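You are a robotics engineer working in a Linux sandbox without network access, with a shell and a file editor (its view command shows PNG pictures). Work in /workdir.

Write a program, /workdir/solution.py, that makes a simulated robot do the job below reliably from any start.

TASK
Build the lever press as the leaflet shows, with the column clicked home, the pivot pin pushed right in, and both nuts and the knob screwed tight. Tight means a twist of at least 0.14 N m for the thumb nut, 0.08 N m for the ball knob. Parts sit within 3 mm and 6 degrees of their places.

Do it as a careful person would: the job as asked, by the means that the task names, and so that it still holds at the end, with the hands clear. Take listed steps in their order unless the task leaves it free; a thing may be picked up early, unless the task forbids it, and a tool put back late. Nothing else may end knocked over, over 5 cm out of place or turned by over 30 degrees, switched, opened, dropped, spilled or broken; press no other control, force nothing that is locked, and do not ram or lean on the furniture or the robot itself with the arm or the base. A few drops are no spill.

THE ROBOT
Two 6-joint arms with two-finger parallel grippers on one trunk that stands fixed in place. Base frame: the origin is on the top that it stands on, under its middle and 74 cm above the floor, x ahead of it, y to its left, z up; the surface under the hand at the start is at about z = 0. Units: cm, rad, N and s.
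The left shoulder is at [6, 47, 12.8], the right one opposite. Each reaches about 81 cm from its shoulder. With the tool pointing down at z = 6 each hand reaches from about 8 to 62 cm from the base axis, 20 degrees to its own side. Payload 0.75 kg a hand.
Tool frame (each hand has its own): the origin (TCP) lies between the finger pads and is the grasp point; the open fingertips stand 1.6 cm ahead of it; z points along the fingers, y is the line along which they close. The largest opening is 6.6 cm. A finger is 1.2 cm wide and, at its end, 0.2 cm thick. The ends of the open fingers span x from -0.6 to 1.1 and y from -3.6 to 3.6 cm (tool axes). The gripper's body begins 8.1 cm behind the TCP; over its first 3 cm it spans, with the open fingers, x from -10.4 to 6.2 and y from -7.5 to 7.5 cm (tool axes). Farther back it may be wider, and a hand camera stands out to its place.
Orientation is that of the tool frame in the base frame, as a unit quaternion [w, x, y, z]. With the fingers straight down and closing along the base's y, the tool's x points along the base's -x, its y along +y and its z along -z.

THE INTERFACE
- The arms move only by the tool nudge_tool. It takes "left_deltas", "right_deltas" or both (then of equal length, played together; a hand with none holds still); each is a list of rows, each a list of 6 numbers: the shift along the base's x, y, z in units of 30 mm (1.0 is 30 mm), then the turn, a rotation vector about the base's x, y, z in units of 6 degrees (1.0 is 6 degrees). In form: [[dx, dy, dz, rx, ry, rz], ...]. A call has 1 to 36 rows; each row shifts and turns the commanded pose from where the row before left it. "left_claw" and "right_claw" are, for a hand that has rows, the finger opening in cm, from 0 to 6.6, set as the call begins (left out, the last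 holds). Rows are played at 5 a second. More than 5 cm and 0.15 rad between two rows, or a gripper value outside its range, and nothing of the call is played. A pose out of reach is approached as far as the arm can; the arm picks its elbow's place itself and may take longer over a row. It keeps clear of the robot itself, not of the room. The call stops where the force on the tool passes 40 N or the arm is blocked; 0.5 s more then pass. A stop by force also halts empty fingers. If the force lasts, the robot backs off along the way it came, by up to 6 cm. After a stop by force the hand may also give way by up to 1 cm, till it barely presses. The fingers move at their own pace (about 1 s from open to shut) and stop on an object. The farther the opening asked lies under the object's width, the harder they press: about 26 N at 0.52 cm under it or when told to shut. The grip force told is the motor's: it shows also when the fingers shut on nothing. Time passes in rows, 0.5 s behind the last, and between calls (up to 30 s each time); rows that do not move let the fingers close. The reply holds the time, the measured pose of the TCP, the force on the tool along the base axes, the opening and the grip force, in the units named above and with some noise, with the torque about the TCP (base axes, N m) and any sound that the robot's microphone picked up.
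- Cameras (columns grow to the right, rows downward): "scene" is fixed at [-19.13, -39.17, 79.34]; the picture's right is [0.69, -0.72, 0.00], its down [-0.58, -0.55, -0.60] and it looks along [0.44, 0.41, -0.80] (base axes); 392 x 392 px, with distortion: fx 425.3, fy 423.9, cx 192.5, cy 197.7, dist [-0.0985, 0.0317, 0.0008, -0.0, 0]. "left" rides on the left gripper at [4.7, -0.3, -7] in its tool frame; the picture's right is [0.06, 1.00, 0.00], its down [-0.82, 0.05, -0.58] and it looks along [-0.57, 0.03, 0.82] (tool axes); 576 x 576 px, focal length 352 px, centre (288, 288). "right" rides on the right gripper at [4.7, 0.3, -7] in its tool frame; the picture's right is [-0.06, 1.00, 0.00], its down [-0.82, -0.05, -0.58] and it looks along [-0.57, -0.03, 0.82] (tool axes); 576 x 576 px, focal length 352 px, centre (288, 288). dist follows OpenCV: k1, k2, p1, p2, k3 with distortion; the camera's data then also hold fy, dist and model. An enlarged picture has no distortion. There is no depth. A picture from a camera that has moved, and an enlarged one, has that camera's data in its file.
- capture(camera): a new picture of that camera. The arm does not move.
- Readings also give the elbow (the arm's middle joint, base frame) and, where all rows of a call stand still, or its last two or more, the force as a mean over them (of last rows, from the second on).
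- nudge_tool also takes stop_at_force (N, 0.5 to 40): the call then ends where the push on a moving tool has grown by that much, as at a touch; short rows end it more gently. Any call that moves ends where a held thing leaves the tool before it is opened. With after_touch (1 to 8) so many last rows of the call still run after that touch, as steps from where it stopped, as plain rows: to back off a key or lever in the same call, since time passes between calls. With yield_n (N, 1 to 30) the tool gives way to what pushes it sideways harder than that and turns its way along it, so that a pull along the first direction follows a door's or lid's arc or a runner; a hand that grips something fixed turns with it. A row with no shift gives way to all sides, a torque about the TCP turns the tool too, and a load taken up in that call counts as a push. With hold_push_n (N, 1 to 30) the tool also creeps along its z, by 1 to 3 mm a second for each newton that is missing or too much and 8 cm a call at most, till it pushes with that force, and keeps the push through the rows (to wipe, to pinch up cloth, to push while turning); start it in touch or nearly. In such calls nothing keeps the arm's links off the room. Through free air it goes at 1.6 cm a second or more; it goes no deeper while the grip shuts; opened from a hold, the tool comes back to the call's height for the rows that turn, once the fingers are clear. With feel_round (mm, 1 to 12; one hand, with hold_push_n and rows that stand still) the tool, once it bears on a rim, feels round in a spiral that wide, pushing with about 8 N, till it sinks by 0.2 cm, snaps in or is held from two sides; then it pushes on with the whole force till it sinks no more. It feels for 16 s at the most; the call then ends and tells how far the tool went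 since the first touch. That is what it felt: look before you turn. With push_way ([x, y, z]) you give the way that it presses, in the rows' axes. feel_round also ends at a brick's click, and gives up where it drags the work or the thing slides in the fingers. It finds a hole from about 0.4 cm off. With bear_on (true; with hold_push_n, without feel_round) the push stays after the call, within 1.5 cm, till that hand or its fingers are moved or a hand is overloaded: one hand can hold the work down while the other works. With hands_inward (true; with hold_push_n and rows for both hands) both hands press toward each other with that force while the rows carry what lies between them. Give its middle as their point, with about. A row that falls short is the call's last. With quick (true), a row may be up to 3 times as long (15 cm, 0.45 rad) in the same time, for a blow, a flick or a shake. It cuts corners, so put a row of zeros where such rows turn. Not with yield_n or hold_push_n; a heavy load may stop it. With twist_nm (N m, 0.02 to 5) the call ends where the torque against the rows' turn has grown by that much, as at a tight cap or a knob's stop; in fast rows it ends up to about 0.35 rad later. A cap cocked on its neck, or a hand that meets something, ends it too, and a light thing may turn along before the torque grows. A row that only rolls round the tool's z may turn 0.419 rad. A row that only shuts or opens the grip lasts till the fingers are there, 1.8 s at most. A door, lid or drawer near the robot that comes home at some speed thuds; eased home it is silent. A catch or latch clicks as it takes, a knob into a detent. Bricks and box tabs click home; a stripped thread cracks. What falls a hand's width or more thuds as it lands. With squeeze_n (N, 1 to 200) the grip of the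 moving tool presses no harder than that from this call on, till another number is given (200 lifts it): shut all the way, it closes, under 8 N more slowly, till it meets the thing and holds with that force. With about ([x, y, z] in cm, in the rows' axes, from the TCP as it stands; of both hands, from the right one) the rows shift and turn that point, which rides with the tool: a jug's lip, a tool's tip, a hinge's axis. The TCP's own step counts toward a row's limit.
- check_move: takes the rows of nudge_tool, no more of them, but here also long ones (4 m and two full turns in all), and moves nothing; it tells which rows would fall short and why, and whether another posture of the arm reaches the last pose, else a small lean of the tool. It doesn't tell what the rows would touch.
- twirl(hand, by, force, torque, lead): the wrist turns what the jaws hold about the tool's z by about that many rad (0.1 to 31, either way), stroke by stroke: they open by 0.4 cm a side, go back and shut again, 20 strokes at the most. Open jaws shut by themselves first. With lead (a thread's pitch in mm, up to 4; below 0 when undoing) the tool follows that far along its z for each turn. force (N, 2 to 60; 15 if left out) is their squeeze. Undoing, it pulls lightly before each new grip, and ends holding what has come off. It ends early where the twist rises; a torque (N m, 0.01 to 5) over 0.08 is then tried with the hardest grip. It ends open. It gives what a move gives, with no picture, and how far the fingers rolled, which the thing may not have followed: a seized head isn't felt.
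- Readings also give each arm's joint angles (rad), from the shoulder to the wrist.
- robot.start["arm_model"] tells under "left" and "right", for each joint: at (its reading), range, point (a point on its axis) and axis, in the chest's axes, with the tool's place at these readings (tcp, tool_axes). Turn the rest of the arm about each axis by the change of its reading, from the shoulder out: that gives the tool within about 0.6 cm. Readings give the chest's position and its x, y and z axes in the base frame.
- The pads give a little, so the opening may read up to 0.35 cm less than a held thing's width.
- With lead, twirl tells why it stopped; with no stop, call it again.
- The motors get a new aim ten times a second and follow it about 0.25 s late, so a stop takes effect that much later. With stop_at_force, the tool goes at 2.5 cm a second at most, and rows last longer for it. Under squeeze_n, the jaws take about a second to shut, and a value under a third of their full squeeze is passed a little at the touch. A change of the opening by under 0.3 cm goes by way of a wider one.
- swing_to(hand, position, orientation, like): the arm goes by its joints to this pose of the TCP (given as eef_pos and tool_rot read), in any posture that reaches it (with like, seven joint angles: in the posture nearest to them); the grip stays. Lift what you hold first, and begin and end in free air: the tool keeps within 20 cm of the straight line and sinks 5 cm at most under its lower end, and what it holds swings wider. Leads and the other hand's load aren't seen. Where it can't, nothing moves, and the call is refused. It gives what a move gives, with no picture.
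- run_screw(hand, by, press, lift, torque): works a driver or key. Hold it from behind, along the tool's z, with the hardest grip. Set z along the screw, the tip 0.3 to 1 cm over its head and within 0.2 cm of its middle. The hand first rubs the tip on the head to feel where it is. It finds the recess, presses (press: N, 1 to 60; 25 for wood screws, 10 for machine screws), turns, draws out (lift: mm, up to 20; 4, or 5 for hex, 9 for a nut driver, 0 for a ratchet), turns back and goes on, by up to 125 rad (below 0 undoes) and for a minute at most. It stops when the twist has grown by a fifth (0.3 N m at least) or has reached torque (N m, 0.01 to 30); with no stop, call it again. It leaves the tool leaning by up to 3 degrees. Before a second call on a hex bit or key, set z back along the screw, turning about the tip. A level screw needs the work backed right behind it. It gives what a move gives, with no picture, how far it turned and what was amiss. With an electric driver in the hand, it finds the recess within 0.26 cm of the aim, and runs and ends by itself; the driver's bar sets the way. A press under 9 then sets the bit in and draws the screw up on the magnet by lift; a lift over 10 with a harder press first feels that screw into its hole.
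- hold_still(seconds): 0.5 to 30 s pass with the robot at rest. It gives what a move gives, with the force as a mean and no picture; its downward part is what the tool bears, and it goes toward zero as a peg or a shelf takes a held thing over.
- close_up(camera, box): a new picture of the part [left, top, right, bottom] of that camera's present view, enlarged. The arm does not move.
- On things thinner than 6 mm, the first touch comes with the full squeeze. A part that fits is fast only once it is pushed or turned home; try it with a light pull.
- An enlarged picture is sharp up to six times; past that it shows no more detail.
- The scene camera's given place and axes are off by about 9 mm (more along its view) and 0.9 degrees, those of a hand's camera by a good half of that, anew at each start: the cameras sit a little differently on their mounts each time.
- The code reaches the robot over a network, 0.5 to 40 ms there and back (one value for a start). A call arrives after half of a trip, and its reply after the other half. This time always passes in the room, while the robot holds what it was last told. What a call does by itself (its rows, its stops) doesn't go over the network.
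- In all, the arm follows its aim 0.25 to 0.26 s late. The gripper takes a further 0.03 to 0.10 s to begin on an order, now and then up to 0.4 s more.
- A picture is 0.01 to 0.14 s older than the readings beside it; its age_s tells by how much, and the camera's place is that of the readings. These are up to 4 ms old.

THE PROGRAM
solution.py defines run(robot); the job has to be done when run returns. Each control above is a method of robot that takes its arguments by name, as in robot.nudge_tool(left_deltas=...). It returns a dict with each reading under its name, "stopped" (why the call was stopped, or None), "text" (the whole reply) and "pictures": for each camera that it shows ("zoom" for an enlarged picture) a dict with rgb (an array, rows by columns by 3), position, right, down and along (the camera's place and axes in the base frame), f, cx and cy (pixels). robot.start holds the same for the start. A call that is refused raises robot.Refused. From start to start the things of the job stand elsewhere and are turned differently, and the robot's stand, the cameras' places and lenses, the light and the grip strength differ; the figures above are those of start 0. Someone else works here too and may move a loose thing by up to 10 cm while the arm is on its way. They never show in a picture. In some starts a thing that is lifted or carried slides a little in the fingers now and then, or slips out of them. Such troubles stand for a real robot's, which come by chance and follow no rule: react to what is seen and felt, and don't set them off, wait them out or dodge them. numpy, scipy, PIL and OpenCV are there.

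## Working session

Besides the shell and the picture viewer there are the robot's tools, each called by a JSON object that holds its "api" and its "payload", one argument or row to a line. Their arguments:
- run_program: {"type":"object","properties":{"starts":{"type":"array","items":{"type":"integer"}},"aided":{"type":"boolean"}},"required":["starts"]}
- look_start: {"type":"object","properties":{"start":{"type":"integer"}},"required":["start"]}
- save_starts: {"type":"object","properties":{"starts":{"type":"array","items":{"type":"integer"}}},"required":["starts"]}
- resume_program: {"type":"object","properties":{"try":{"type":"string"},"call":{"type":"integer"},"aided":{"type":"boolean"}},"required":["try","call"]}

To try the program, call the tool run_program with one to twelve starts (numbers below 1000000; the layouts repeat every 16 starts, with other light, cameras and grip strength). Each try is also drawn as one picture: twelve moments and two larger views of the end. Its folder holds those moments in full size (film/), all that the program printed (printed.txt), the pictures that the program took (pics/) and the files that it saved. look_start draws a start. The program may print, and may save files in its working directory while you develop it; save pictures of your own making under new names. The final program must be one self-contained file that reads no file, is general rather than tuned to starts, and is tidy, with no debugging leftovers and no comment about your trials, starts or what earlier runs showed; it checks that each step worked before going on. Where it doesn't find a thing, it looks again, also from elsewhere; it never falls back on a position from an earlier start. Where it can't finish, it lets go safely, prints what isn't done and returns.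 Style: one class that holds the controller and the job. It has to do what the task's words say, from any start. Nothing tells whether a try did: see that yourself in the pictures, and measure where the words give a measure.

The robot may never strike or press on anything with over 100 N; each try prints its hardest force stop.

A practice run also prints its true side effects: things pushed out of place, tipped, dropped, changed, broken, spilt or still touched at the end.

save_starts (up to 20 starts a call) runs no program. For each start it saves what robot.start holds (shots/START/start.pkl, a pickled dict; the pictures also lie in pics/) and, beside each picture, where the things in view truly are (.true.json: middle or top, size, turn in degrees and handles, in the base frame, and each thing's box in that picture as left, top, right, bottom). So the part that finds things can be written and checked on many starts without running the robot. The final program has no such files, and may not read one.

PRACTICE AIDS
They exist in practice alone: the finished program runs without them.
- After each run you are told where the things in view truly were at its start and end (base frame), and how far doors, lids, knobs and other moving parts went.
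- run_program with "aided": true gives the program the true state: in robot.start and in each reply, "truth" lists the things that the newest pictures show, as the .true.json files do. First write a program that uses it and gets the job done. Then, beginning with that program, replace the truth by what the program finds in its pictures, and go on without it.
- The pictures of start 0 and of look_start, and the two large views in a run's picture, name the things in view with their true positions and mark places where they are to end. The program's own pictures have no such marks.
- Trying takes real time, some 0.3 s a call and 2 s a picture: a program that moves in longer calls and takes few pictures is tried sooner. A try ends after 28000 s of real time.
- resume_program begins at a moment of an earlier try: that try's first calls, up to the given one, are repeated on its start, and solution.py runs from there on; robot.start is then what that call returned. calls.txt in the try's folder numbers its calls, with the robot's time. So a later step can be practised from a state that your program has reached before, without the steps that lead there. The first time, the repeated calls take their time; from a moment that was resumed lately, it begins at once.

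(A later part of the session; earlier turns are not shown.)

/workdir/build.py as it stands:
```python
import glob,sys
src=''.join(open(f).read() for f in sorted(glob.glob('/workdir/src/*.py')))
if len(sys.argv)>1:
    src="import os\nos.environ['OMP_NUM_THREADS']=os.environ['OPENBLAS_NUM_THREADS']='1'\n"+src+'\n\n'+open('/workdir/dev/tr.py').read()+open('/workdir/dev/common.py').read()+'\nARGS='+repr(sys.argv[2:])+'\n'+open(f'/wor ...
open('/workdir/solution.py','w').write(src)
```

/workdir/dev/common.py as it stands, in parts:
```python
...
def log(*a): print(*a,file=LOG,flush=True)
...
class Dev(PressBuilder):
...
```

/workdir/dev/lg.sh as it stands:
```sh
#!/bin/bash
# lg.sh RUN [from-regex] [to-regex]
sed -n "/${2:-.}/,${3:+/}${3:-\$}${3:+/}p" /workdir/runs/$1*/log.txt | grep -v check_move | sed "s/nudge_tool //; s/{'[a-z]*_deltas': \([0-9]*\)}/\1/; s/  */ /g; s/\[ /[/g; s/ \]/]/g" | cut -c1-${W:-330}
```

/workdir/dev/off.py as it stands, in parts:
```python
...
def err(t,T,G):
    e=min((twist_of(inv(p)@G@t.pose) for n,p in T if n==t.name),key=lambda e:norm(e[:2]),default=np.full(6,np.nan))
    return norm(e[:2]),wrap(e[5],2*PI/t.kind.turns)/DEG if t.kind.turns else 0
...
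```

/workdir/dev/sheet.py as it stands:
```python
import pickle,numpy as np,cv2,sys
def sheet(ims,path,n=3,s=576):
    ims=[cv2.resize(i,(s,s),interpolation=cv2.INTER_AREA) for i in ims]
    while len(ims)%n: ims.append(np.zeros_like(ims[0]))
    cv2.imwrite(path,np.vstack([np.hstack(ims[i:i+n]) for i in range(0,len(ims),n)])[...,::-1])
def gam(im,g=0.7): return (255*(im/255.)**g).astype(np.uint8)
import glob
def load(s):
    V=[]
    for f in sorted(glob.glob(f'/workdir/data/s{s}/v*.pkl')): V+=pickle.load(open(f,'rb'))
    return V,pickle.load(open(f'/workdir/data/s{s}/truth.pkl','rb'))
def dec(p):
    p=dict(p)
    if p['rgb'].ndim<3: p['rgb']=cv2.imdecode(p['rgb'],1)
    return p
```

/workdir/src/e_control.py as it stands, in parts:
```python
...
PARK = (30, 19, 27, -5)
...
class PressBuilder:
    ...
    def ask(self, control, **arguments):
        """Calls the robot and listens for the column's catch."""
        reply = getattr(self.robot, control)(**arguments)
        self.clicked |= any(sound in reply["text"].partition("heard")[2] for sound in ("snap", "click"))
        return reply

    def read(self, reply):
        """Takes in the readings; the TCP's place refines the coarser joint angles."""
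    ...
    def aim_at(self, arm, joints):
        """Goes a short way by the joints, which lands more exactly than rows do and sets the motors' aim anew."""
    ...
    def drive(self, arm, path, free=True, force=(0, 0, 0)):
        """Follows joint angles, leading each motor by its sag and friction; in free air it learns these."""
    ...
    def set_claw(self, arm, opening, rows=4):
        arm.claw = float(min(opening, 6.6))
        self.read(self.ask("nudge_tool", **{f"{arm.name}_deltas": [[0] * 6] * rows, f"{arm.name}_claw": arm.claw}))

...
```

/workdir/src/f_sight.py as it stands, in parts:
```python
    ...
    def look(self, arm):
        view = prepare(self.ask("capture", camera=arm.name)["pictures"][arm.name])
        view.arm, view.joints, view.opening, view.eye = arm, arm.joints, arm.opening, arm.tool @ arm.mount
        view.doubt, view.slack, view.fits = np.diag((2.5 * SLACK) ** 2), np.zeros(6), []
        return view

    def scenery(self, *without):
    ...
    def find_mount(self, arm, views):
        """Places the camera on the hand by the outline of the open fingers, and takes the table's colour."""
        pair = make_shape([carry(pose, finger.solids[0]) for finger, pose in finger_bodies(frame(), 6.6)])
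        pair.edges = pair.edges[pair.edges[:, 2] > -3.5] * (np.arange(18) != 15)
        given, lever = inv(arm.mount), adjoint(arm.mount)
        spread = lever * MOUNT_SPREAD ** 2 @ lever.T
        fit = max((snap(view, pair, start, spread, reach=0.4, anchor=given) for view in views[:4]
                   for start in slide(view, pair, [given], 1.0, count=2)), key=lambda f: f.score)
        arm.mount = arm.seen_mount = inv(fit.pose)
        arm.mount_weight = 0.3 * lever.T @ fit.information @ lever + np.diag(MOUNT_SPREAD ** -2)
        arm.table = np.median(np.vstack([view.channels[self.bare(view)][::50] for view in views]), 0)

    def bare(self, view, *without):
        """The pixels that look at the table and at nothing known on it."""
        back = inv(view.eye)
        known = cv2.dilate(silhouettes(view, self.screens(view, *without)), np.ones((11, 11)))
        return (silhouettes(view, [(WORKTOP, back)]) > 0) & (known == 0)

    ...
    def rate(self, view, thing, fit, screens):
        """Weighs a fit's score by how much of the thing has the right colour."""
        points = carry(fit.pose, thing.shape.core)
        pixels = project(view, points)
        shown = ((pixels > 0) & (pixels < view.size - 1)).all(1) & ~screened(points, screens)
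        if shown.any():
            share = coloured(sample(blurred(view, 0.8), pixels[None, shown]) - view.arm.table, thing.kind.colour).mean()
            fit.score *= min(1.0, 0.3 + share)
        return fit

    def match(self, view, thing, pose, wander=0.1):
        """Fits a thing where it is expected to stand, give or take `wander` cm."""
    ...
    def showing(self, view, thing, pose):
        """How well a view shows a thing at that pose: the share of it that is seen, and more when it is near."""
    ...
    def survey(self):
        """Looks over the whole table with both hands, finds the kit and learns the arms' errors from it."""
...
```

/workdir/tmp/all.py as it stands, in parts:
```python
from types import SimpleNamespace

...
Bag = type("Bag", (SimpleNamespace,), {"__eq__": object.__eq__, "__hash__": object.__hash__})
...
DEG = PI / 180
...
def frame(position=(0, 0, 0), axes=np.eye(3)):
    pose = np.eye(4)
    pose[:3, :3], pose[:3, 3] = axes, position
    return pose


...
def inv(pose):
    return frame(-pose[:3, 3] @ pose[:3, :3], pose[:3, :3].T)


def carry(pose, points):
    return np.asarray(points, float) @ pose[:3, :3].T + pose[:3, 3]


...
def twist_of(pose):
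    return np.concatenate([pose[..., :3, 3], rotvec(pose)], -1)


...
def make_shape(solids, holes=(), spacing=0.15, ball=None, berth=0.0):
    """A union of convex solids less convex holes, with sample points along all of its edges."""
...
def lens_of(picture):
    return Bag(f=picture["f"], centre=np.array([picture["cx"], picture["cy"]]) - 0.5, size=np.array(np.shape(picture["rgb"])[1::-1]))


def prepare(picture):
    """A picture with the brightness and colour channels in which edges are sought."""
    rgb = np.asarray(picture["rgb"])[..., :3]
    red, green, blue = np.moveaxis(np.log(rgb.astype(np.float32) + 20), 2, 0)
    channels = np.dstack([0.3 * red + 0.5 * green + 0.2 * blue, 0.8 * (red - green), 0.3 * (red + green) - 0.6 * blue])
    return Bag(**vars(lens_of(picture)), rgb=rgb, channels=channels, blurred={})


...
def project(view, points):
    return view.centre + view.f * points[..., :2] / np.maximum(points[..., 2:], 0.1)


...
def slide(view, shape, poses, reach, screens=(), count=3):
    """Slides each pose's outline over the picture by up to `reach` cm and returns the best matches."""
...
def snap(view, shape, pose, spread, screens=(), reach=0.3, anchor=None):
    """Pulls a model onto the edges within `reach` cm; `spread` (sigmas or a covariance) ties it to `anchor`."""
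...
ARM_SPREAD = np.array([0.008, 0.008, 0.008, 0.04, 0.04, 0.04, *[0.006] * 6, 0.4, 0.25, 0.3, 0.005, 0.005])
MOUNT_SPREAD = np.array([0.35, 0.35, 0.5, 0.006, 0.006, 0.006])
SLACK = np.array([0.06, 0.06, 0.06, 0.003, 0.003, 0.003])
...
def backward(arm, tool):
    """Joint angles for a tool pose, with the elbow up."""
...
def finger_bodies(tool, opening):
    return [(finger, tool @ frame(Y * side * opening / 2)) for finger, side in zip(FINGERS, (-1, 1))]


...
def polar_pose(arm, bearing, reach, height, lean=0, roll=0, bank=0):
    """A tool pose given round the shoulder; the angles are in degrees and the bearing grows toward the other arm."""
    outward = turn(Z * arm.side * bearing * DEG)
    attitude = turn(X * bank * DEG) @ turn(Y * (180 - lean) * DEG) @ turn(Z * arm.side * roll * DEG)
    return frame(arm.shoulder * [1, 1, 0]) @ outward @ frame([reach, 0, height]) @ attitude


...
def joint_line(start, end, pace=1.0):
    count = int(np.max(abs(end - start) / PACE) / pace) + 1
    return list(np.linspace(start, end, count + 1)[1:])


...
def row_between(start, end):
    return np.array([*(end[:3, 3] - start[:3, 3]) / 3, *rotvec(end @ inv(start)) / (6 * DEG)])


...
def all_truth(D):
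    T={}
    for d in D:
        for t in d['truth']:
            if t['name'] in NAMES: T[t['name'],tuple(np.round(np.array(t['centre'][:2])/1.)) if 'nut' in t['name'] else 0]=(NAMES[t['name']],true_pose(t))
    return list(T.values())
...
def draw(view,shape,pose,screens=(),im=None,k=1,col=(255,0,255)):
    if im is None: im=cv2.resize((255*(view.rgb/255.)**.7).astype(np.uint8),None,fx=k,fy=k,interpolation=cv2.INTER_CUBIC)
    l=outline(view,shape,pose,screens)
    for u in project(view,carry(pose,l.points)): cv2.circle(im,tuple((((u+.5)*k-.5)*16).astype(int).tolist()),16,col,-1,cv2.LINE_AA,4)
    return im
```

```bash
cd /workdir && cat >> dev/off.py <<'E'
def looks(run):
    import json
    d=glob.glob(f'/workdir/runs/{run}*')[0];L=[]
    with open(d+'/looks.pkl','rb') as f:
        while True:
            try: L.append(pickle.load(f))
            except EOFError: break
    F=sorted((f for f in glob.glob(d+'/pics/*.png') if not os.path.basename(f).startswith('000')),key=lambda f:int(os.path.basename(f).split('_')[0]))
    for l,f in zip(L,F): l['f']=f;assert l['h'] in f
    return d,L
def relook(b,l):
    import json
    p=json.load(open(l['f'][:-3]+'json'));p['rgb']=cv2.imread(l['f'])[...,::-1].copy();old=b.robot
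    b.robot=Bag(capture=lambda camera:dict(text='',pictures={camera:p}));b.read(l['st']);v=PressBuilder.look(b,b.arms[l['h']=='right']);b.robot=old;v.n=l['n'];return v
def resurvey(run,note=None):
    d,L=looks(run);b=PressBuilder(Bag(start=pickle.load(open(d+'/start.pkl','rb')),Refused=KeyError));it=iter(L);V=[]
    def look(a): V.append(relook(b,next(it)));return V[-1]
    b.look=look;b.drive=b.aim_at=lambda *a,**k:None;b.allowed=lambda *a,**k:True
    if note: b.note=note
    b.survey();return b,V,all_truth(L[:len(V)]+[b.robot.start])
E
cat > dev/rs.py <<'E'
exec(open('/workdir/dev/off.py').read())
import resource
for r in sys.argv[1:]:
    t0=time.time();sc={}
    b,V,T=resurvey(r,lambda *a:sc.__setitem__(a[1]+str(len(sc)),a[2]) if a[0]=='found' else 0);out=[]
    for t in b.things:
        e=err(t,T,frame()) if t.pose is not None else (99,0)
        if e[0]>(1.3 if t.name!='leaflet' else 3) or abs(e[1])>8 or t.pose is None: out.append(f'{t.name} OFF {e[0]:.1f} {e[1]:.0f}')
    print(r,'%.0fs'%(time.time()-t0),resource.getrusage(0).ru_maxrss//1024,'MB',' '.join('%d'%(100*v) for v in sc.values()),out,flush=True)
E
python3 dev/rs.py 048_start22
```

```text
048_start22 19s 501 MB 65 69 72 65 71 59 60 74 56 60 65 68 62 ['nut OFF 43.7 0']
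```

```bash
cd /workdir && cat > dev/ed.py <<'E'
def sub(f,a,b,n=1):
    f=f if '/' in f else __import__('glob').glob(f'/workdir/src/{f}*')[0]
    s=open(f).read(); assert s.count(a)>=1,(f,a); assert n==0 or s.count(a)==1,('many',f,a); open(f,'w').write(s.replace(a,b))
def meth(f,name,new):
    """replace a whole method/function"""
    import re
    f=__import__('glob').glob(f'/workdir/src/{f}*')[0];s=open(f).read()
    m=re.search(r'^( *)def '+name+r'\(.*\n(?:(?:\1 +.*)?\n)*',s,re.M);assert m,name
    old=m.group(0);tail=old[len(old.rstrip('\n')):]
    open(f,'w').write(s[:m.start()]+(new.strip('\n')+tail if new else '')+s[m.end():])
E
python3 - <<'E'
exec(open('/workdir/dev/ed.py').read())
sub('a_','from types import','from functools import lru_cache\nfrom types import')
meth('c_','prepare','')
meth('c_','blurred','''
@lru_cache(maxsize=10)
def blurred(view, sigma):
    """The smoothed brightness and colour channels in which edges are sought."""
    logs = cv2.LUT(view.rgb, np.log(np.arange(20, 276, dtype=np.float32)))
    return cv2.GaussianBlur(cv2.transform(logs, np.array([[0.3, 0.5, 0.2], [0.8, -0.8, 0], [0.3, 0.3, -0.6]])), (0, 0), sigma)
''')
sub('f_','''        view = prepare(self.ask("capture", camera=arm.name)["pictures"][arm.name])
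        view.arm, view.joints, view.opening, view.eye = arm, arm.joints, arm.opening, arm.tool @ arm.mount
        view.doubt, view.slack, view.fits = np.diag((2.5 * SLACK) ** 2), np.zeros(6), []
        return view
''','''        picture = self.ask("capture", camera=arm.name)["pictures"][arm.name]
        return Bag(**vars(lens_of(picture)), rgb=np.array(picture["rgb"], np.uint8)[..., :3].copy(), arm=arm, joints=arm.joints,
                   opening=arm.opening, eye=arm.tool @ arm.mount, doubt=np.diag((2.5 * SLACK) ** 2), slack=np.zeros(6), fits=[])
''')
sub('f_','view.channels[self.bare(view)][::50]','blurred(view, 0.8)[self.bare(view)][::50].copy()')
E
python3 dev/rs.py 048_start22 048_start20 048_start28 048_start29 048_start16 048_start17 048_start19 048_start21 048_start23 048_start25 048_start27 048_start31
```

```text
048_start22 20s 188 MB 65 69 72 65 71 59 60 74 56 60 65 63 62 []
048_start20 14s 216 MB 65 65 74 64 67 73 63 76 69 63 63 69 70 []
048_start28 23s 222 MB 62 69 72 66 64 77 62 72 70 64 59 68 67 []
048_start29 14s 252 MB 69 74 77 71 69 75 65 82 74 67 74 74 70 []
048_start16 14s 282 MB 65 73 78 66 69 74 63 75 69 66 69 71 69 []
048_start17 14s 304 MB 69 69 71 67 66 75 62 77 63 65 64 66 64 []
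048_start19 16s 337 MB 68 72 73 68 67 73 64 77 65 60 74 63 66 []
048_start21 23s 337 MB 61 73 76 66 69 80 62 76 73 65 68 76 72 []
048_start23 14s 337 MB 69 72 75 70 69 78 60 82 77 67 68 70 73 []
048_start25 13s 337 MB 68 71 80 71 71 75 65 78 74 63 72 71 74 ['nut OFF 41.2 0']
048_start27 15s 361 MB 66 68 75 71 65 74 61 77 66 60 62 66 67 []
048_start31 14s 388 MB 66 73 77 64 65 73 67 79 68 66 63 64 70 []
```

```bash
cd /workdir && cat > tmp/t.py <<'E'
exec(open('/workdir/dev/off.py').read())
b,V,T=resurvey('048_start25');ims=[]
for t in b.things:
    if t.name=='nut':
        print(t.pose[:3,3],err(t,T,frame()),[p[:2,3] for n,p in T if n=='nut'])
        if err(t,T,frame())[0]>3:
            for v in V:
                s=b.showing(v,t,t.pose)
                if s>0:
                    f=b.match(v,t,t.pose,.3);print(v.n,round(s,1),round(f.score,2),round(f.length,1))
                    im=draw(v,t.shape,f.pose,k=3);c=project(v,f.pose[:3,3])*3;ims.append(cv2.getRectSubPix(im,(400,400),tuple(c)))
sheet(ims,'/workdir/tmp/a.png',len(ims),400)
E
python3 tmp/t.py
```

```text
[14.29 35.13  0.  ] (np.float64(0.5055748707601985), 0) [array([31.4, 18.3]), array([13.8, 35. ])]
[ 40.9  -21.75   0.  ] (np.float64(41.16370224846911), 0) [array([31.4, 18.3]), array([13.8, 35. ])]Traceback (most recent call last):
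  File "/workdir/tmp/t.py", line 12, in <module>
    sheet(ims,'/workdir/tmp/a.png',len(ims),400)
    ~~~~~^^^^^^^^^^^^^^^^^^^^^^^^^^^^^^^^^^^^^^^
  File "/workdir/dev/sheet.py", line 4, in sheet
    while len(ims)%n: ims.append(np.zeros_like(ims[0]))
          ~~~~~~~~^~
ZeroDivisionError: integer modulo by zero
```

View /workdir/tmp/a.png

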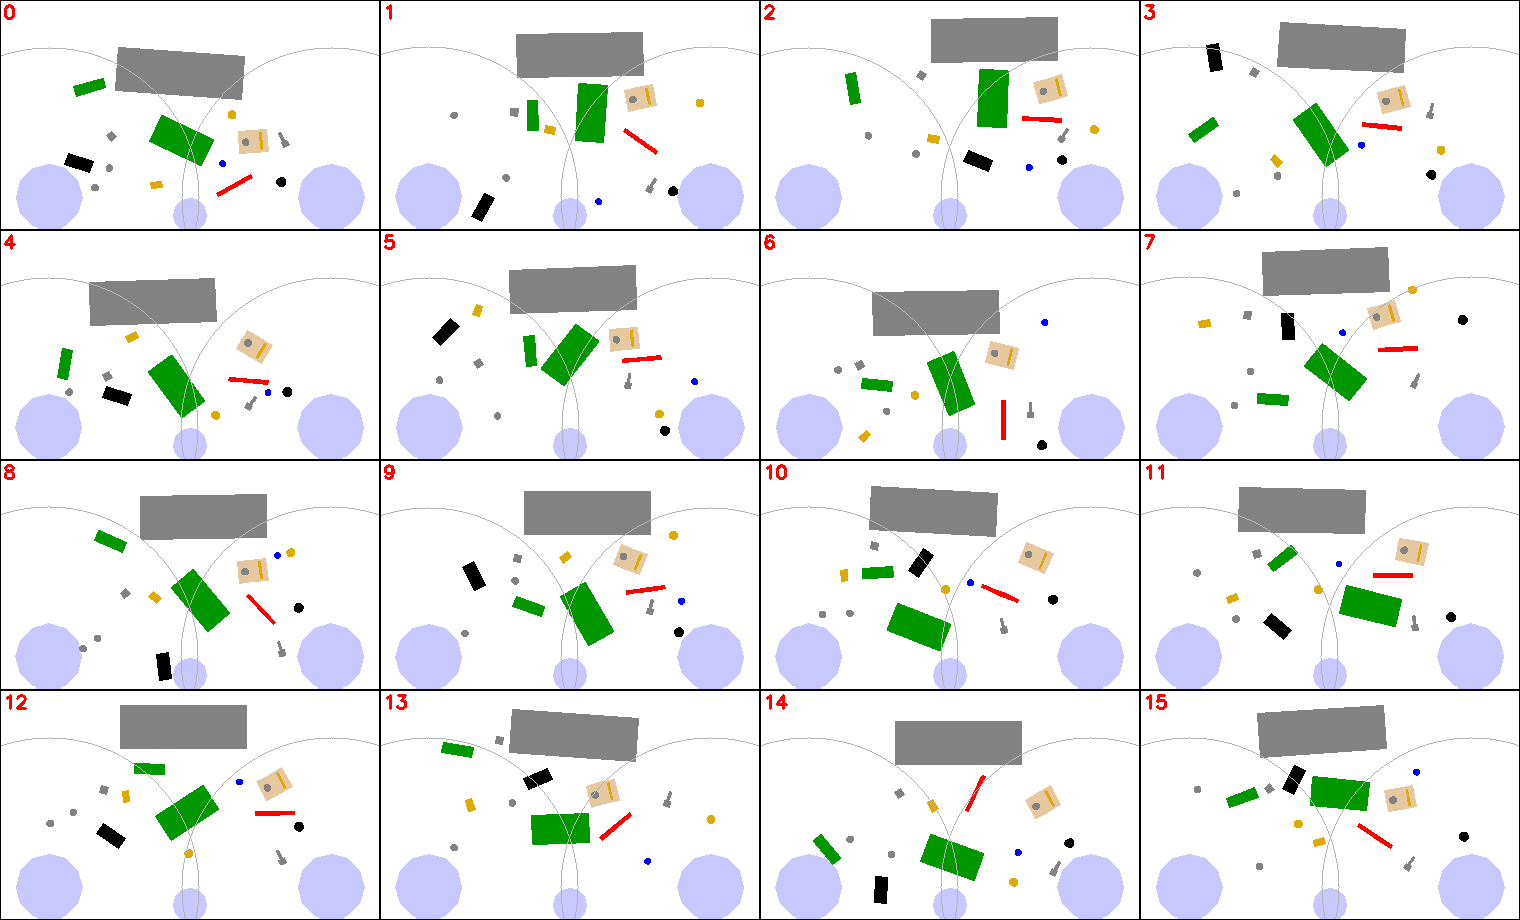

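```bash
cd /workdir && cat > tmp/t.py <<'E'
exec(open('/workdir/dev/off.py').read())
b,V,T=resurvey('048_start25',lambda *a:print(a) if a[1] in('nut','holder') else 0);ims=[]
for v in V:
    for t,f in v.fits:
        if t.name=='nut':
            print(v.n,(v.eye@f.pose)[:3,3],round(f.score,2),round(f.length,1))
            im=draw(v,t.shape,f.pose,k=3);c=project(v,f.pose[:3,3])*3;ims.append(cv2.getRectSubPix(im,(300,300),tuple(c)))
sheet(ims,'/workdir/tmp/a.png',len(ims),250)
E
python3 tmp/t.py
```

```text
('found', 'holder', np.float64(0.71), array([-0., -0., -1.]), array([ 38.62, -20.57,  -0.  ]))
('found', 'nut', np.float64(0.71), array([-0., -0., -1.]), array([14.34, 35.19,  0.  ]))
('found', 'nut', np.float64(0.74), array([-0., -0., -1.]), array([ 41.87, -22.26,   0.  ]))
18 [14.3  35.16 -0.06] 0.83 21.6
26 [14.27 35.13 -0.07] 0.73 21.4
34 [14.31 34.75  0.19] 0.66 15.0
38 [14.2  34.71  0.13] 0.66 14.7
40 [14.3  34.65  0.13] 0.63 14.8
44 [ 40.9  -21.75  -0.01] 0.87 1.3
```

View /workdir/tmp/a.png

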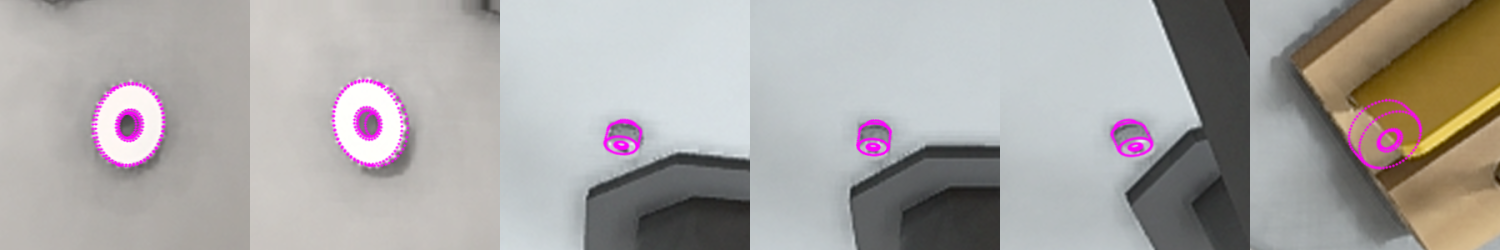

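```bash
cd /workdir && python3 - <<'E'
exec(open('/workdir/dev/ed.py').read())
sub('f_','''"""Weighs a fit's score by how much of the thing has the right colour."""
''','''"""Weighs a fit's score by how much of the thing shows and has the right colour."""
        fit.score *= min(1.0, fit.length / 7)
''')
E
W=200 dev/lg.sh 048_start28 "CHECKPOINT survey" | head -42; echo; W=200 dev/lg.sh 048_start20 "===== nut" | head -32
```

```text
CHECKPOINT survey real 631 cpu 73 48
 #49 l t=84 2 [22.25 37.73 27.1] F [-2.2 2.2 -3.9] w 5.99 0 
 #51 l t=91 26 [28.31 3.21 7.62] F [-8.5 16.5 -1.2] w 5.99 0 
 fit#52 base 0.66 len 135 [0.07 -0.5 0.32] [0.32 -0.6 -0.09]
 #53 l t=93 5 [27.08 5.85 6.65] F [11. -17.3 -2.1] w 5.99 0 
 #54 l t=94 5 [26.91 5.94 4.63] F [1.7 -2.6 7.5] w 5.99 0 
 fit#55 base 0.65 len 91 [0.12 0.03 -0.01] [0.54 0.13 0.17]
 #56 l t=96 3 [28.17 5.96 6.38] F [2.3 -6.1 -5.7] w 5.99 0 
 #57 swing_to l t=97 {} [27.06 5.9 4.69] F [3.1 -2.9 6.2] w 5.99 0 
 #58 l t=99 6 [26.98 5.75 3.39] F [5.2 -7.8 20.7] w 6.07 2 
 fit#59 base 0.65 len 85 [0.01 -0.01 0.01] [0.1 -0.14 -0.04]
 SETBACK the fingers did not get round the base
 #60 l t=100 2 [26.98 5.75 3.39] F [3.6 -5.3 20.5] w 6.06 2 
 #61 l t=102 5 [26.89 5.73 7.63] F [-1. -0.2 -8.2] w 5.99 0 
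 ===== plate left 2.3 0 False False
 #69 l t=104 2 [26.89 5.64 7.84] F [5. -9.5 -4.] w 5.58 0 
 #71 l t=109 17 [22.12 26.38 5.93] F [7.2 -10.5 -1.3] w 5.58 0 
 fit#72 plate 0.71 len 89 [-0.57 0.51 0.16] [0.46 0.93 -0.06]
 #73 l t=110 3 [22.33 25.91 4.9] F [-1.5 1.4 6.6] w 5.58 0 
 #74 l t=112 5 [22.36 25.81 2.89] F [2.3 1.2 7.1] w 5.58 0 
 fit#75 plate 0.79 len 87 [-0.01 -0.01 0.04] [-0.33 -0.05 0.1]
 #76 l t=114 3 [23.13 25.81 4.52] F [-0.8 -1.6 -10.5] w 5.58 0 
 #77 swing_to l t=115 {} [22.47 25.95 3.13] F [2.3 -0.2 6.2] w 5.58 0 
 #78 l t=117 7 [22.61 25.87 1.85] F [1.9 -2. 2.7] w 6.04 0 stopped in row 7 (left hand): the force on the tool passed its limit at 49 N (the readings are from after the stop)
 #79 swing_to l t=118 {} [22.57 25.9 1.85] F [-1.2 1.9 -0.6] w 5.7 0 
 fit#80 plate 0.77 len 86 [-0.02 0.02 -0.03] [0.02 -0.05 0.03]
 SETBACK the fingers did not get round the plate
 #81 l t=119 2 [22.58 25.88 1.86] F [-1.3 2. 0.5] w 5.7 0 
 #82 l t=121 5 [22.61 25.66 5.7] F [1.1 0.1 -10.] w 5.7 0 
 ===== plate left 3.0 0 False False
 #88 l t=124 2 [22.65 25.53 5.84] F [3.4 -3.5 -8.2] w 5.6 0 
 #90 l t=126 6 [22.35 25.66 5.85] F [-7.5 7. -1.3] w 5.6 0 
 fit#91 plate 0.76 len 89 [0.05 -0.02 0.2] [-0.07 0.26 0.06]
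 #92 l t=128 3 [22.29 25.98 4.71] F [1.8 -0.9 7.9] w 5.6 0 
 #93 l t=130 5 [22.43 25.87 3.06] F [1.5 -1.8 6.5] w 5.6 0 
 fit#94 plate 0.80 len 87 [-0.06 0. -0.02] [0.07 0.15 -0.03]
 #95 l t=132 7 [22.45 25.9 1.82] F [-1.9 3.4 33.9] w 5.37 0 
 fit#96 plate 0.78 len 86 [-0.02 0.02 -0.03] [0.08 0.16 0.1]
 SETBACK the fingers did not get round the plate
 #97 l t=134 2 [22.4 25.93 1.82] F [-7.2 7.9 34.9] w 5.49 0 
 #98 l t=135 5 [22.34 25.67 5.87] F [0.5 0.8 -10.7] w 5.39 0 
 ===== plate left 3.2 8 False False

 ===== nut left 8.0 8 [8. 9.] False
 #116 l t=165 2 [21.04 2.63 8.46] F [4.7 -12.5 -3.1] w 3.88 0 
 #119 l t=173 33 [18.11 40.57 7.02] F [0.1 -2.4 7.4] w 3.88 0 
 fit#120 nut 0.64 len 21 [-0.13 0.06 -0.02] [-0.06 0.02 -0.89]
 #121 l t=175 3 [17.72 40.69 6.03] F [1.8 -0.5 8.3] w 3.88 0 
 #122 l t=177 5 [17.74 40.6 4.04] F [2.8 0.9 8.] w 3.88 0 
 fit#123 nut 0.61 len 20 [-0.01 0.01 0.01] [-0.05 -0.02 0.04]
 #124 l t=178 6 [17.69 40.57 3.62] F [-0.2 -0.7 7.6] w 3.88 0 
 fit#125 nut 0.66 len 20 [-0.01 -0.01 0.] [0.02 -0.05 0.04]
 SETBACK the fingers did not get round the nut
 #126 l t=179 2 [17.66 40.59 3.6] F [0.8 -0.9 5.3] w 3.88 0 
 #127 l t=181 6 [17.64 40.53 9.24] F [1.8 2. -10.8] w 3.88 0 
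 CHECK left hand would fall short: row 5 (row 5: the arm would meet the robot's body; short by 0.4 cm and 0.0 rad; no clear posture reaches the las
 CHECK left hand would fall short: row 3, 4, 5 (row 3: the arm would meet the robot's body; short by 1.6 cm and 0.0 rad; no clear posture reaches t
 CHECK left hand would fall short: row 6, 7, 8 (row 6: the arm would meet the robot's body; short by 1.8 cm and 0.0 rad; no clear posture reaches t
 ===== nut left 7.9 16 [8. 9.] False
 #133 l t=184 2 [17.72 40.48 9.32] F [2.9 0.4 -8.5] w 3.88 0 
 #135 l t=187 9 [17.8 40.46 8.83] F [-8.4 5.6 0.1] w 3.88 0 
 fit#136 nut 0.66 len 22 [-0.02 -0.01 0.06] [-0.05 0.04 -1.84]
 #137 l t=189 3 [17.78 40.46 7.22] F [2.3 0.4 8.8] w 3.88 0 
 #138 l t=190 5 [17.76 40.47 7.2] F [2.4 0.3 6.9] w 3.88 0 
 fit#139 nut 0.66 len 21 [0.02 0.01 -0.] [-0.02 0.02 -0.]
 #140 l t=191 3 [18.09 40.97 8.24] F [-0.8 -1.2 -10.4] w 3.88 0 
 refused it found no way there; nothing moved
 #141 l t=192 5 [18.11 41. 8.11] F [1.1 -0.9 8.1] w 3.88 0 
 #142 l t=194 3 [18.43 40.92 9.24] F [-1.7 -1.8 -11.] w 3.88 0 
 refused it found no way there; nothing moved
 #143 l t=195 5 [18.14 41.02 8.5] F [3.3 0.3 8.1] w 3.88 0 
 #144 l t=197 3 [18.67 40.86 9.82] F [-2.3 -1.7 -10.7] w 3.88 0 
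 refused it found no way there; nothing moved
 #145 l t=198 5 [17.99 40.87 8.7] F [1.5 -0.6 7.6] w 3.88 0 
 #146 l t=200 3 [18.57 40.81 10.12] F [0.2 -1.8 -10.7] w 3.88 0 
```

```bash
cd /workdir && cat > tmp/t.py <<'E'
exec(open('/workdir/dev/off.py').read())
ims=[]
for r in sorted(glob.glob('runs/048_*')):
    r=os.path.basename(r);d,L=looks(r);b=PressBuilder(Bag(start=pickle.load(open(d+'/start.pkl','rb'))));o=[]
    for a in b.arms:
        V=[relook(b,l) for l in L[:22] if l['h']==a.name];g=a.mount;b.find_mount(a,V);e=twist_of(inv(g)@a.mount)
        pair = make_shape([carry(pose, finger.solids[0]) for finger, pose in finger_bodies(frame(), 6.6)])
        pair.edges = pair.edges[pair.edges[:, 2] > -3.5] * (np.arange(18) != 15)
        o+=[e[:3],e[3:]/DEG,round(np.mean([snap(v,pair,inv(a.mount),[.001]*6).score for v in V]),2)]
        if r.endswith('28'): ims.append(draw(V[0],pair,inv(a.mount)))
    print(r,*o)
ims.append(cv2.imread('runs/048_start28/v0096.jpg')[...,::-1])
sheet(ims,'/workdir/tmp/a.png',3,520)
E
python3 tmp/t.py
```

```text
048_start16 [-0.29  0.35 -0.67] [-0.29  0.08  0.07] 0.95 [ 0.16 -0.01 -0.29] [-0.06  0.   -0.41] 0.95
048_start17 [-0.32  0.32  0.05] [ 0.01  0.07 -0.02] 0.95 [-0.29 -0.37 -0.14] [-0.29 -0.04  0.44] 0.95
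048_start19 [ 0.22 -0.14 -0.58] [-0.34  0.48 -0.46] 0.93 [-0.16 -0.15  0.84] [-0.09  0.16 -0.2 ] 0.95
048_start20 [ 0.16 -0.08  0.89] [-0.38 -0.35  0.1 ] 0.94 [-0.35  0.1  -0.74] [-0.03 -0.29  0.02] 0.94
048_start21 [-0.12  0.39  0.36] [ 0.28  0.26 -0.15] 0.95 [ 0.28  0.3  -0.61] [-0.15 -0.04  0.11] 0.95
048_start22 [-0.1  -0.06 -0.3 ] [ 0.25 -0.01  0.51] 0.93 [-0.19  0.23  0.04] [-0.   -0.2   0.14] 0.96
048_start23 [ 0.15 -0.15 -1.04] [-0.19  0.14  0.18] 0.96 [0.14 0.24 0.23] [-0.23 -0.17 -0.91] 0.94
048_start25 [ 0.12 -0.25 -0.44] [-0.23  0.29  0.35] 0.95 [-0.03 -0.29 -0.33] [ 0.03 -0.25 -0.26] 0.95
048_start27 [ 0.42  0.03 -1.19] [ 0.1   0.1  -0.46] 0.93 [0.31 0.07 0.19] [ 0.33 -0.03  0.01] 0.95
048_start28 [ 0.4  -0.03 -0.44] [ 0.34 -0.64  1.22] 0.81 [ 0.57 -0.29  1.28] [0.1  0.09 0.46] 0.94
048_start29 [-0.1   0.32 -0.1 ] [ 0.38 -0.12  0.08] 0.95 [ 0.17 -0.14  0.56] [ 0.11  0.34 -0.43] 0.95
048_start31 [ 0.04 -0.22  0.23] [-0.23 -0.07  0.22] 0.95 [ 0.38 -0.05 -0.98] [0.04 0.05 0.34] 0.94
```

View /workdir/tmp/a.png

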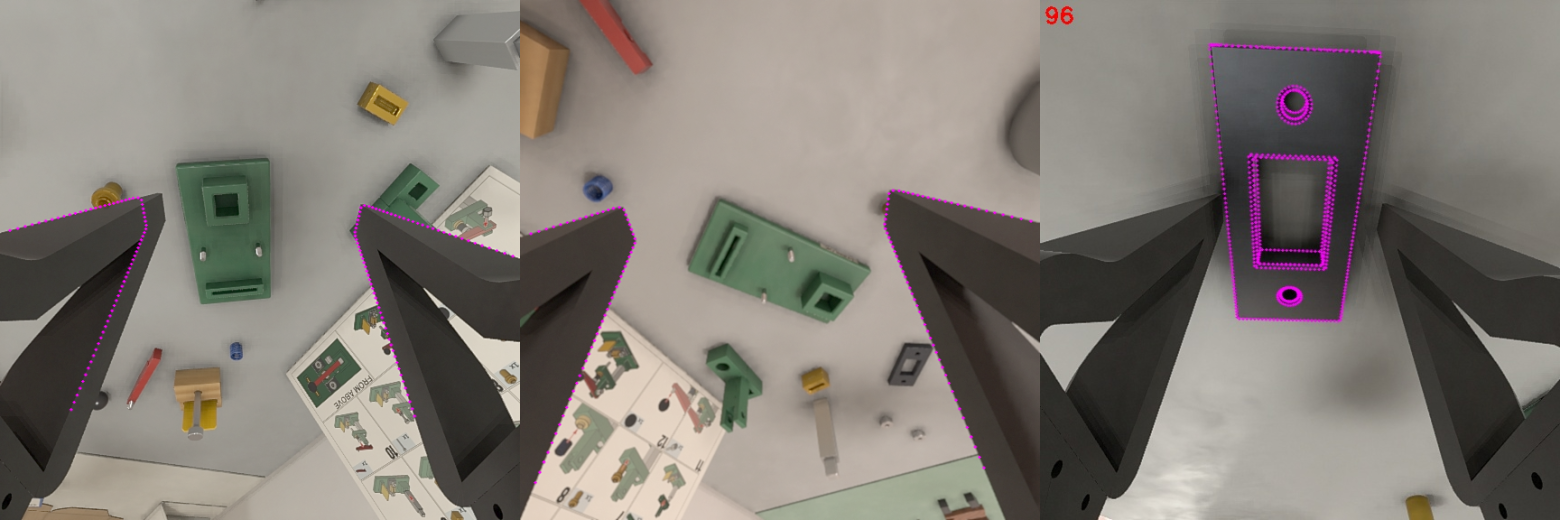

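```bash
cd /workdir && python3 - <<'E'
exec(open('/workdir/dev/ed.py').read())
sub('d_','MOUNT_SPREAD = np.array([0.35, 0.35, 0.5,','MOUNT_SPREAD = np.array([0.3, 0.3, 0.75,')
sub('f_','''        fit = max((snap(view, pair, start, spread, reach=0.4, anchor=given) for view in views[:4]
                   for start in slide(view, pair, [given], 1.0, count=2)), key=lambda f: f.score)
''','''        blend = Bag(**vars(arm.lens), rgb=np.sort([view.rgb for view in views], axis=0)[2 * len(views) // 3])
        fit = max((snap(blend, pair, start, spread, reach=0.4, anchor=given) for depth in np.arange(-2.5, 2.6, 0.5)
                   for start in slide(blend, pair, [frame(depth * Z) @ given], 1.2, count=2)), key=lambda f: f.score)
''')
E
python3 tmp/t.py
cat > dev/probe.py <<'E'
import re
def run(robot):
    b=Dev(robot);a=b.arms[0]
    for arm in b.arms:
        b.drive(arm, joint_line(arm.goal, backward(arm, polar_pose(arm, *PARK))), free=False);b.aim_at(arm, arm.goal)
    for claw in (3.6,0):
      b.set_claw(a,claw)
      for bearing in (0,45,90,120):
        b.drive(a,joint_line(a.goal,backward(a,polar_pose(a,bearing,22,20))))
        for roll in (0,90,165) if claw else (0,):
            o=[]
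            for lean in (10,0,-15,-30,-45,-60):
                P=[a.aim]+[polar_pose(a,bearing,20,15,lean*k,roll*k) for k in(.5,1)];R=np.arange(19,8,-.33)
                P+=[polar_pose(a,bearing,r,.9,lean,roll)@frame(-Z) for r in R]
                t=robot.check_move(left_deltas=[row_between(*two).tolist() for two in zip(P,P[1:])])['text']
                m=re.search(r'\(row (\d+): (.{18})',t)
                o.append('%.1f%s'%(R[int(m[1])-3],m[2][:7].replace('the arm','').replace('joint ','j')) if m else 'ok')
            log('P',claw,bearing,roll,*o)
    b.set_claw(a,3.6)
    b.drive(a,joint_line(a.goal,backward(a,polar_pose(a,90,18,12))));b.look(a)
    b.drive(a,joint_line(a.goal,backward(a,polar_pose(a,90,10,12)),.3),free=False);log(b.reply['text'],b.reply['stopped']);b.look(a)
E
python3 build.py probe
```

```text
048_start16 [-0.29  0.35 -0.67] [-0.31  0.1   0.06] 0.95 [ 0.16 -0.01 -0.3 ] [-0.09  0.01 -0.43] 0.95
048_start17 [-0.32  0.32  0.05] [ 0.01  0.08 -0.04] 0.95 [-0.29 -0.37 -0.14] [-0.3  -0.05  0.41] 0.95
048_start19 [ 0.23 -0.13 -0.58] [-0.35  0.48 -0.46] 0.93 [-0.15 -0.15  0.84] [-0.08  0.13 -0.2 ] 0.95
048_start20 [ 0.16 -0.08  0.89] [-0.38 -0.34  0.1 ] 0.94 [-0.34  0.09 -0.73] [-0.05 -0.31  0.03] 0.94
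048_start21 [-0.12  0.39  0.36] [ 0.27  0.24 -0.15] 0.95 [ 0.28  0.3  -0.61] [-0.14 -0.04  0.12] 0.95
048_start22 [-0.11 -0.07 -0.29] [0.23 0.03 0.45] 0.93 [-0.19  0.22  0.04] [-0.03 -0.19  0.11] 0.96
048_start23 [ 0.15 -0.15 -1.04] [-0.18  0.14  0.18] 0.96 [0.14 0.23 0.23] [-0.25 -0.17 -0.93] 0.94
048_start25 [ 0.11 -0.24 -0.44] [-0.21  0.34  0.33] 0.95 [-0.04 -0.29 -0.33] [ 0.04 -0.22 -0.28] 0.95
048_start27 [ 0.41  0.03 -1.17] [ 0.16  0.12 -0.47] 0.93 [0.31 0.07 0.18] [ 0.35 -0.04 -0.01] 0.95
048_start28 [-0.02  0.26 -1.45] [0.38 0.12 0.21] 0.94 [ 0.57 -0.29  1.28] [0.12 0.09 0.47] 0.94
048_start29 [-0.1   0.32 -0.1 ] [ 0.39 -0.12  0.09] 0.95 [ 0.17 -0.14  0.55] [ 0.08  0.31 -0.46] 0.95
048_start31 [ 0.04 -0.22  0.24] [-0.21 -0.06  0.24] 0.95 [ 0.39 -0.06 -0.97] [0.06 0.05 0.36] 0.94
```

{"api": "run_program", "payload": {
  "starts": [24],
  "aided": true
}}

```text
start 24: the program ran to its end; ended at 53 s after 115 calls; force stops 0; side effects: none; picture: runs/049_start24/film.png
truly, at the start (base frame, cm): press base middle [24.8, -3.5, 1.9], turned -140.0 degrees; die plate middle [2.9, 8.7, 0.5], turned -82.0 degrees; brass nest middle [25.8, 11.7, 1.2], turned -42.0 degrees; press head middle [44.5, 26.4, 4.4], turned 67.0 degrees; return spring middle [39.8, -29.2, 1.1], turned 167.0 degrees; steel ram middle [34.4, -18.3, 5.2], turned -84.0 degrees; finger guard middle [34.9, -23.4, 3.4], turned -84.0 degrees; red lever middle [21.9, -23.7, 1.6], turned -136.0 degrees; pivot pin middle [8.7, -30.2, 0.9], turned -73.0 degrees; thumb nut middle [12.2, 30.8, 0.7], turned -29.0 degrees; thumb nut middle [8.8, 35.6, 0.7], turned -19.0 degrees; square column middle [27.2, 21.6, 5.6], turned -48.0 degrees; ball knob middle [22.4, -36.2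, 1.4], turned 164.0 degrees; wooden holder middle [34.7, -20.9, 1.5], turned -84.0 degrees; leaflet middle [55.1, -4.5, 13.3], turned -89.0 degrees
truly, at the end (base frame, cm): press base middle [24.8, -3.5, 1.9], turned -140.0 degrees; die plate middle [2.9, 8.7, 0.5], turned -82.0 degrees; brass nest middle [25.8, 11.7, 1.2], turned -42.0 degrees; press head middle [44.5, 26.4, 4.4], turned 67.0 degrees; guide bush middle [40.8, -33.6, 1.9], turned 152.0 degrees; return spring middle [39.8, -29.2, 1.1], turned 167.0 degrees; steel ram middle [34.4, -18.3, 5.2], turned -84.0 degrees; finger guard middle [34.9, -23.4, 3.4], turned -84.0 degrees; red lever middle [21.9, -23.7, 1.6], turned -136.0 degrees; pivot pin middle [8.7, -30.2, 0.9], turned -73.0 degrees; thumb nut middle [12.2, 30.8, 0.7], turned -29.0 degrees; thumb nut middle [8.8, 35.6, 0.7], turned -19.0 degrees; square column middle [27.2, 21.6, 5.6], turned -48.0 degrees; ball knob middle [22.4, -36.2, 1.4], turned 164.0 degrees; wooden holder middle [34.7, -20.9, 1.5], turned -84.0 degrees
```

```bash
cd /workdir && grep -v "^   #" runs/049*/log.txt | cut -c1-260 | grep -v "^truth\|^right"; python3 - <<'E'
import sys,glob;sys.path.insert(0,'/workdir/dev')
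from sheet import *
sheet([cv2.imread(f)[...,::-1] for f in sorted(glob.glob('/workdir/runs/049*/pics/*.png'))[2:]],'/workdir/tmp/a.png',3,500)
E
```

```text
P 3.6 0 0 17.7 13.4 11.7 10.8 10.1 9.4
P 3.6 0 90 19.0 15.4 13.4 12.4 11.7 11.1
P 3.6 0 165 18.3 15.4 12.4 11.1 10.4 9.8
P 3.6 45 0 18.3 13.7 12.1 11.1 10.4 9.8
P 3.6 45 90 19.0 15.7 14.1 13.1 12.4 12.1
P 3.6 45 165 18.3 15.4 12.4 11.1 10.4 9.8
P 3.6 90 0 18.0 13.4 11.7 10.8 10.1 9.4
P 3.6 90 90 19.0 15.4 13.7 12.4 12.1 11.4
P 3.6 90 165 18.3 15.4 12.4 11.4 10.8 10.1
P 3.6 120 0 18.7 13.7 12.1 11.1 10.4 9.8
P 3.6 120 90 19.0 15.7 14.1 13.1 12.4 11.7
P 3.6 120 165 18.3 15.4 12.4 11.1 10.4 9.8
P 0 0 0 17.7 13.4 11.7 10.8 10.1 9.4
P 0 45 0 18.3 14.1 12.4 11.4 10.8 9.8
P 0 90 0 18.0 13.4 11.7 10.8 10.1 9.4
P 0 120 0 18.7 13.7 12.4 11.4 10.8 9.8
t: 53.2
left_eef_pos: [6.02, 36.96, 11.99]
left_tool_rot: [-0.001, 0.707, 0.707, 0.0]
left_wrist_force: [0.0, -11.2, 1.7]
left_ft_torque: [-0.48, 0.0, 0.01]
left_width: 3.61
left_gripper_force: 0.0
left_joint angles: [1.567, -0.892, 0.0, 2.608, 0.002, 1.429, -0.003]
left_elbow: [5.96, 66.68, 36.15]
left joints allow a turn about the tool's z of: [2.967, -2.967]
chest position: [0.0, 0.02, 12.81]
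chest axes: [[1.0, 0.0, 0.0], [0.0, 1.0, 0.0], [0.0, 0.0, 1.0]] None
```

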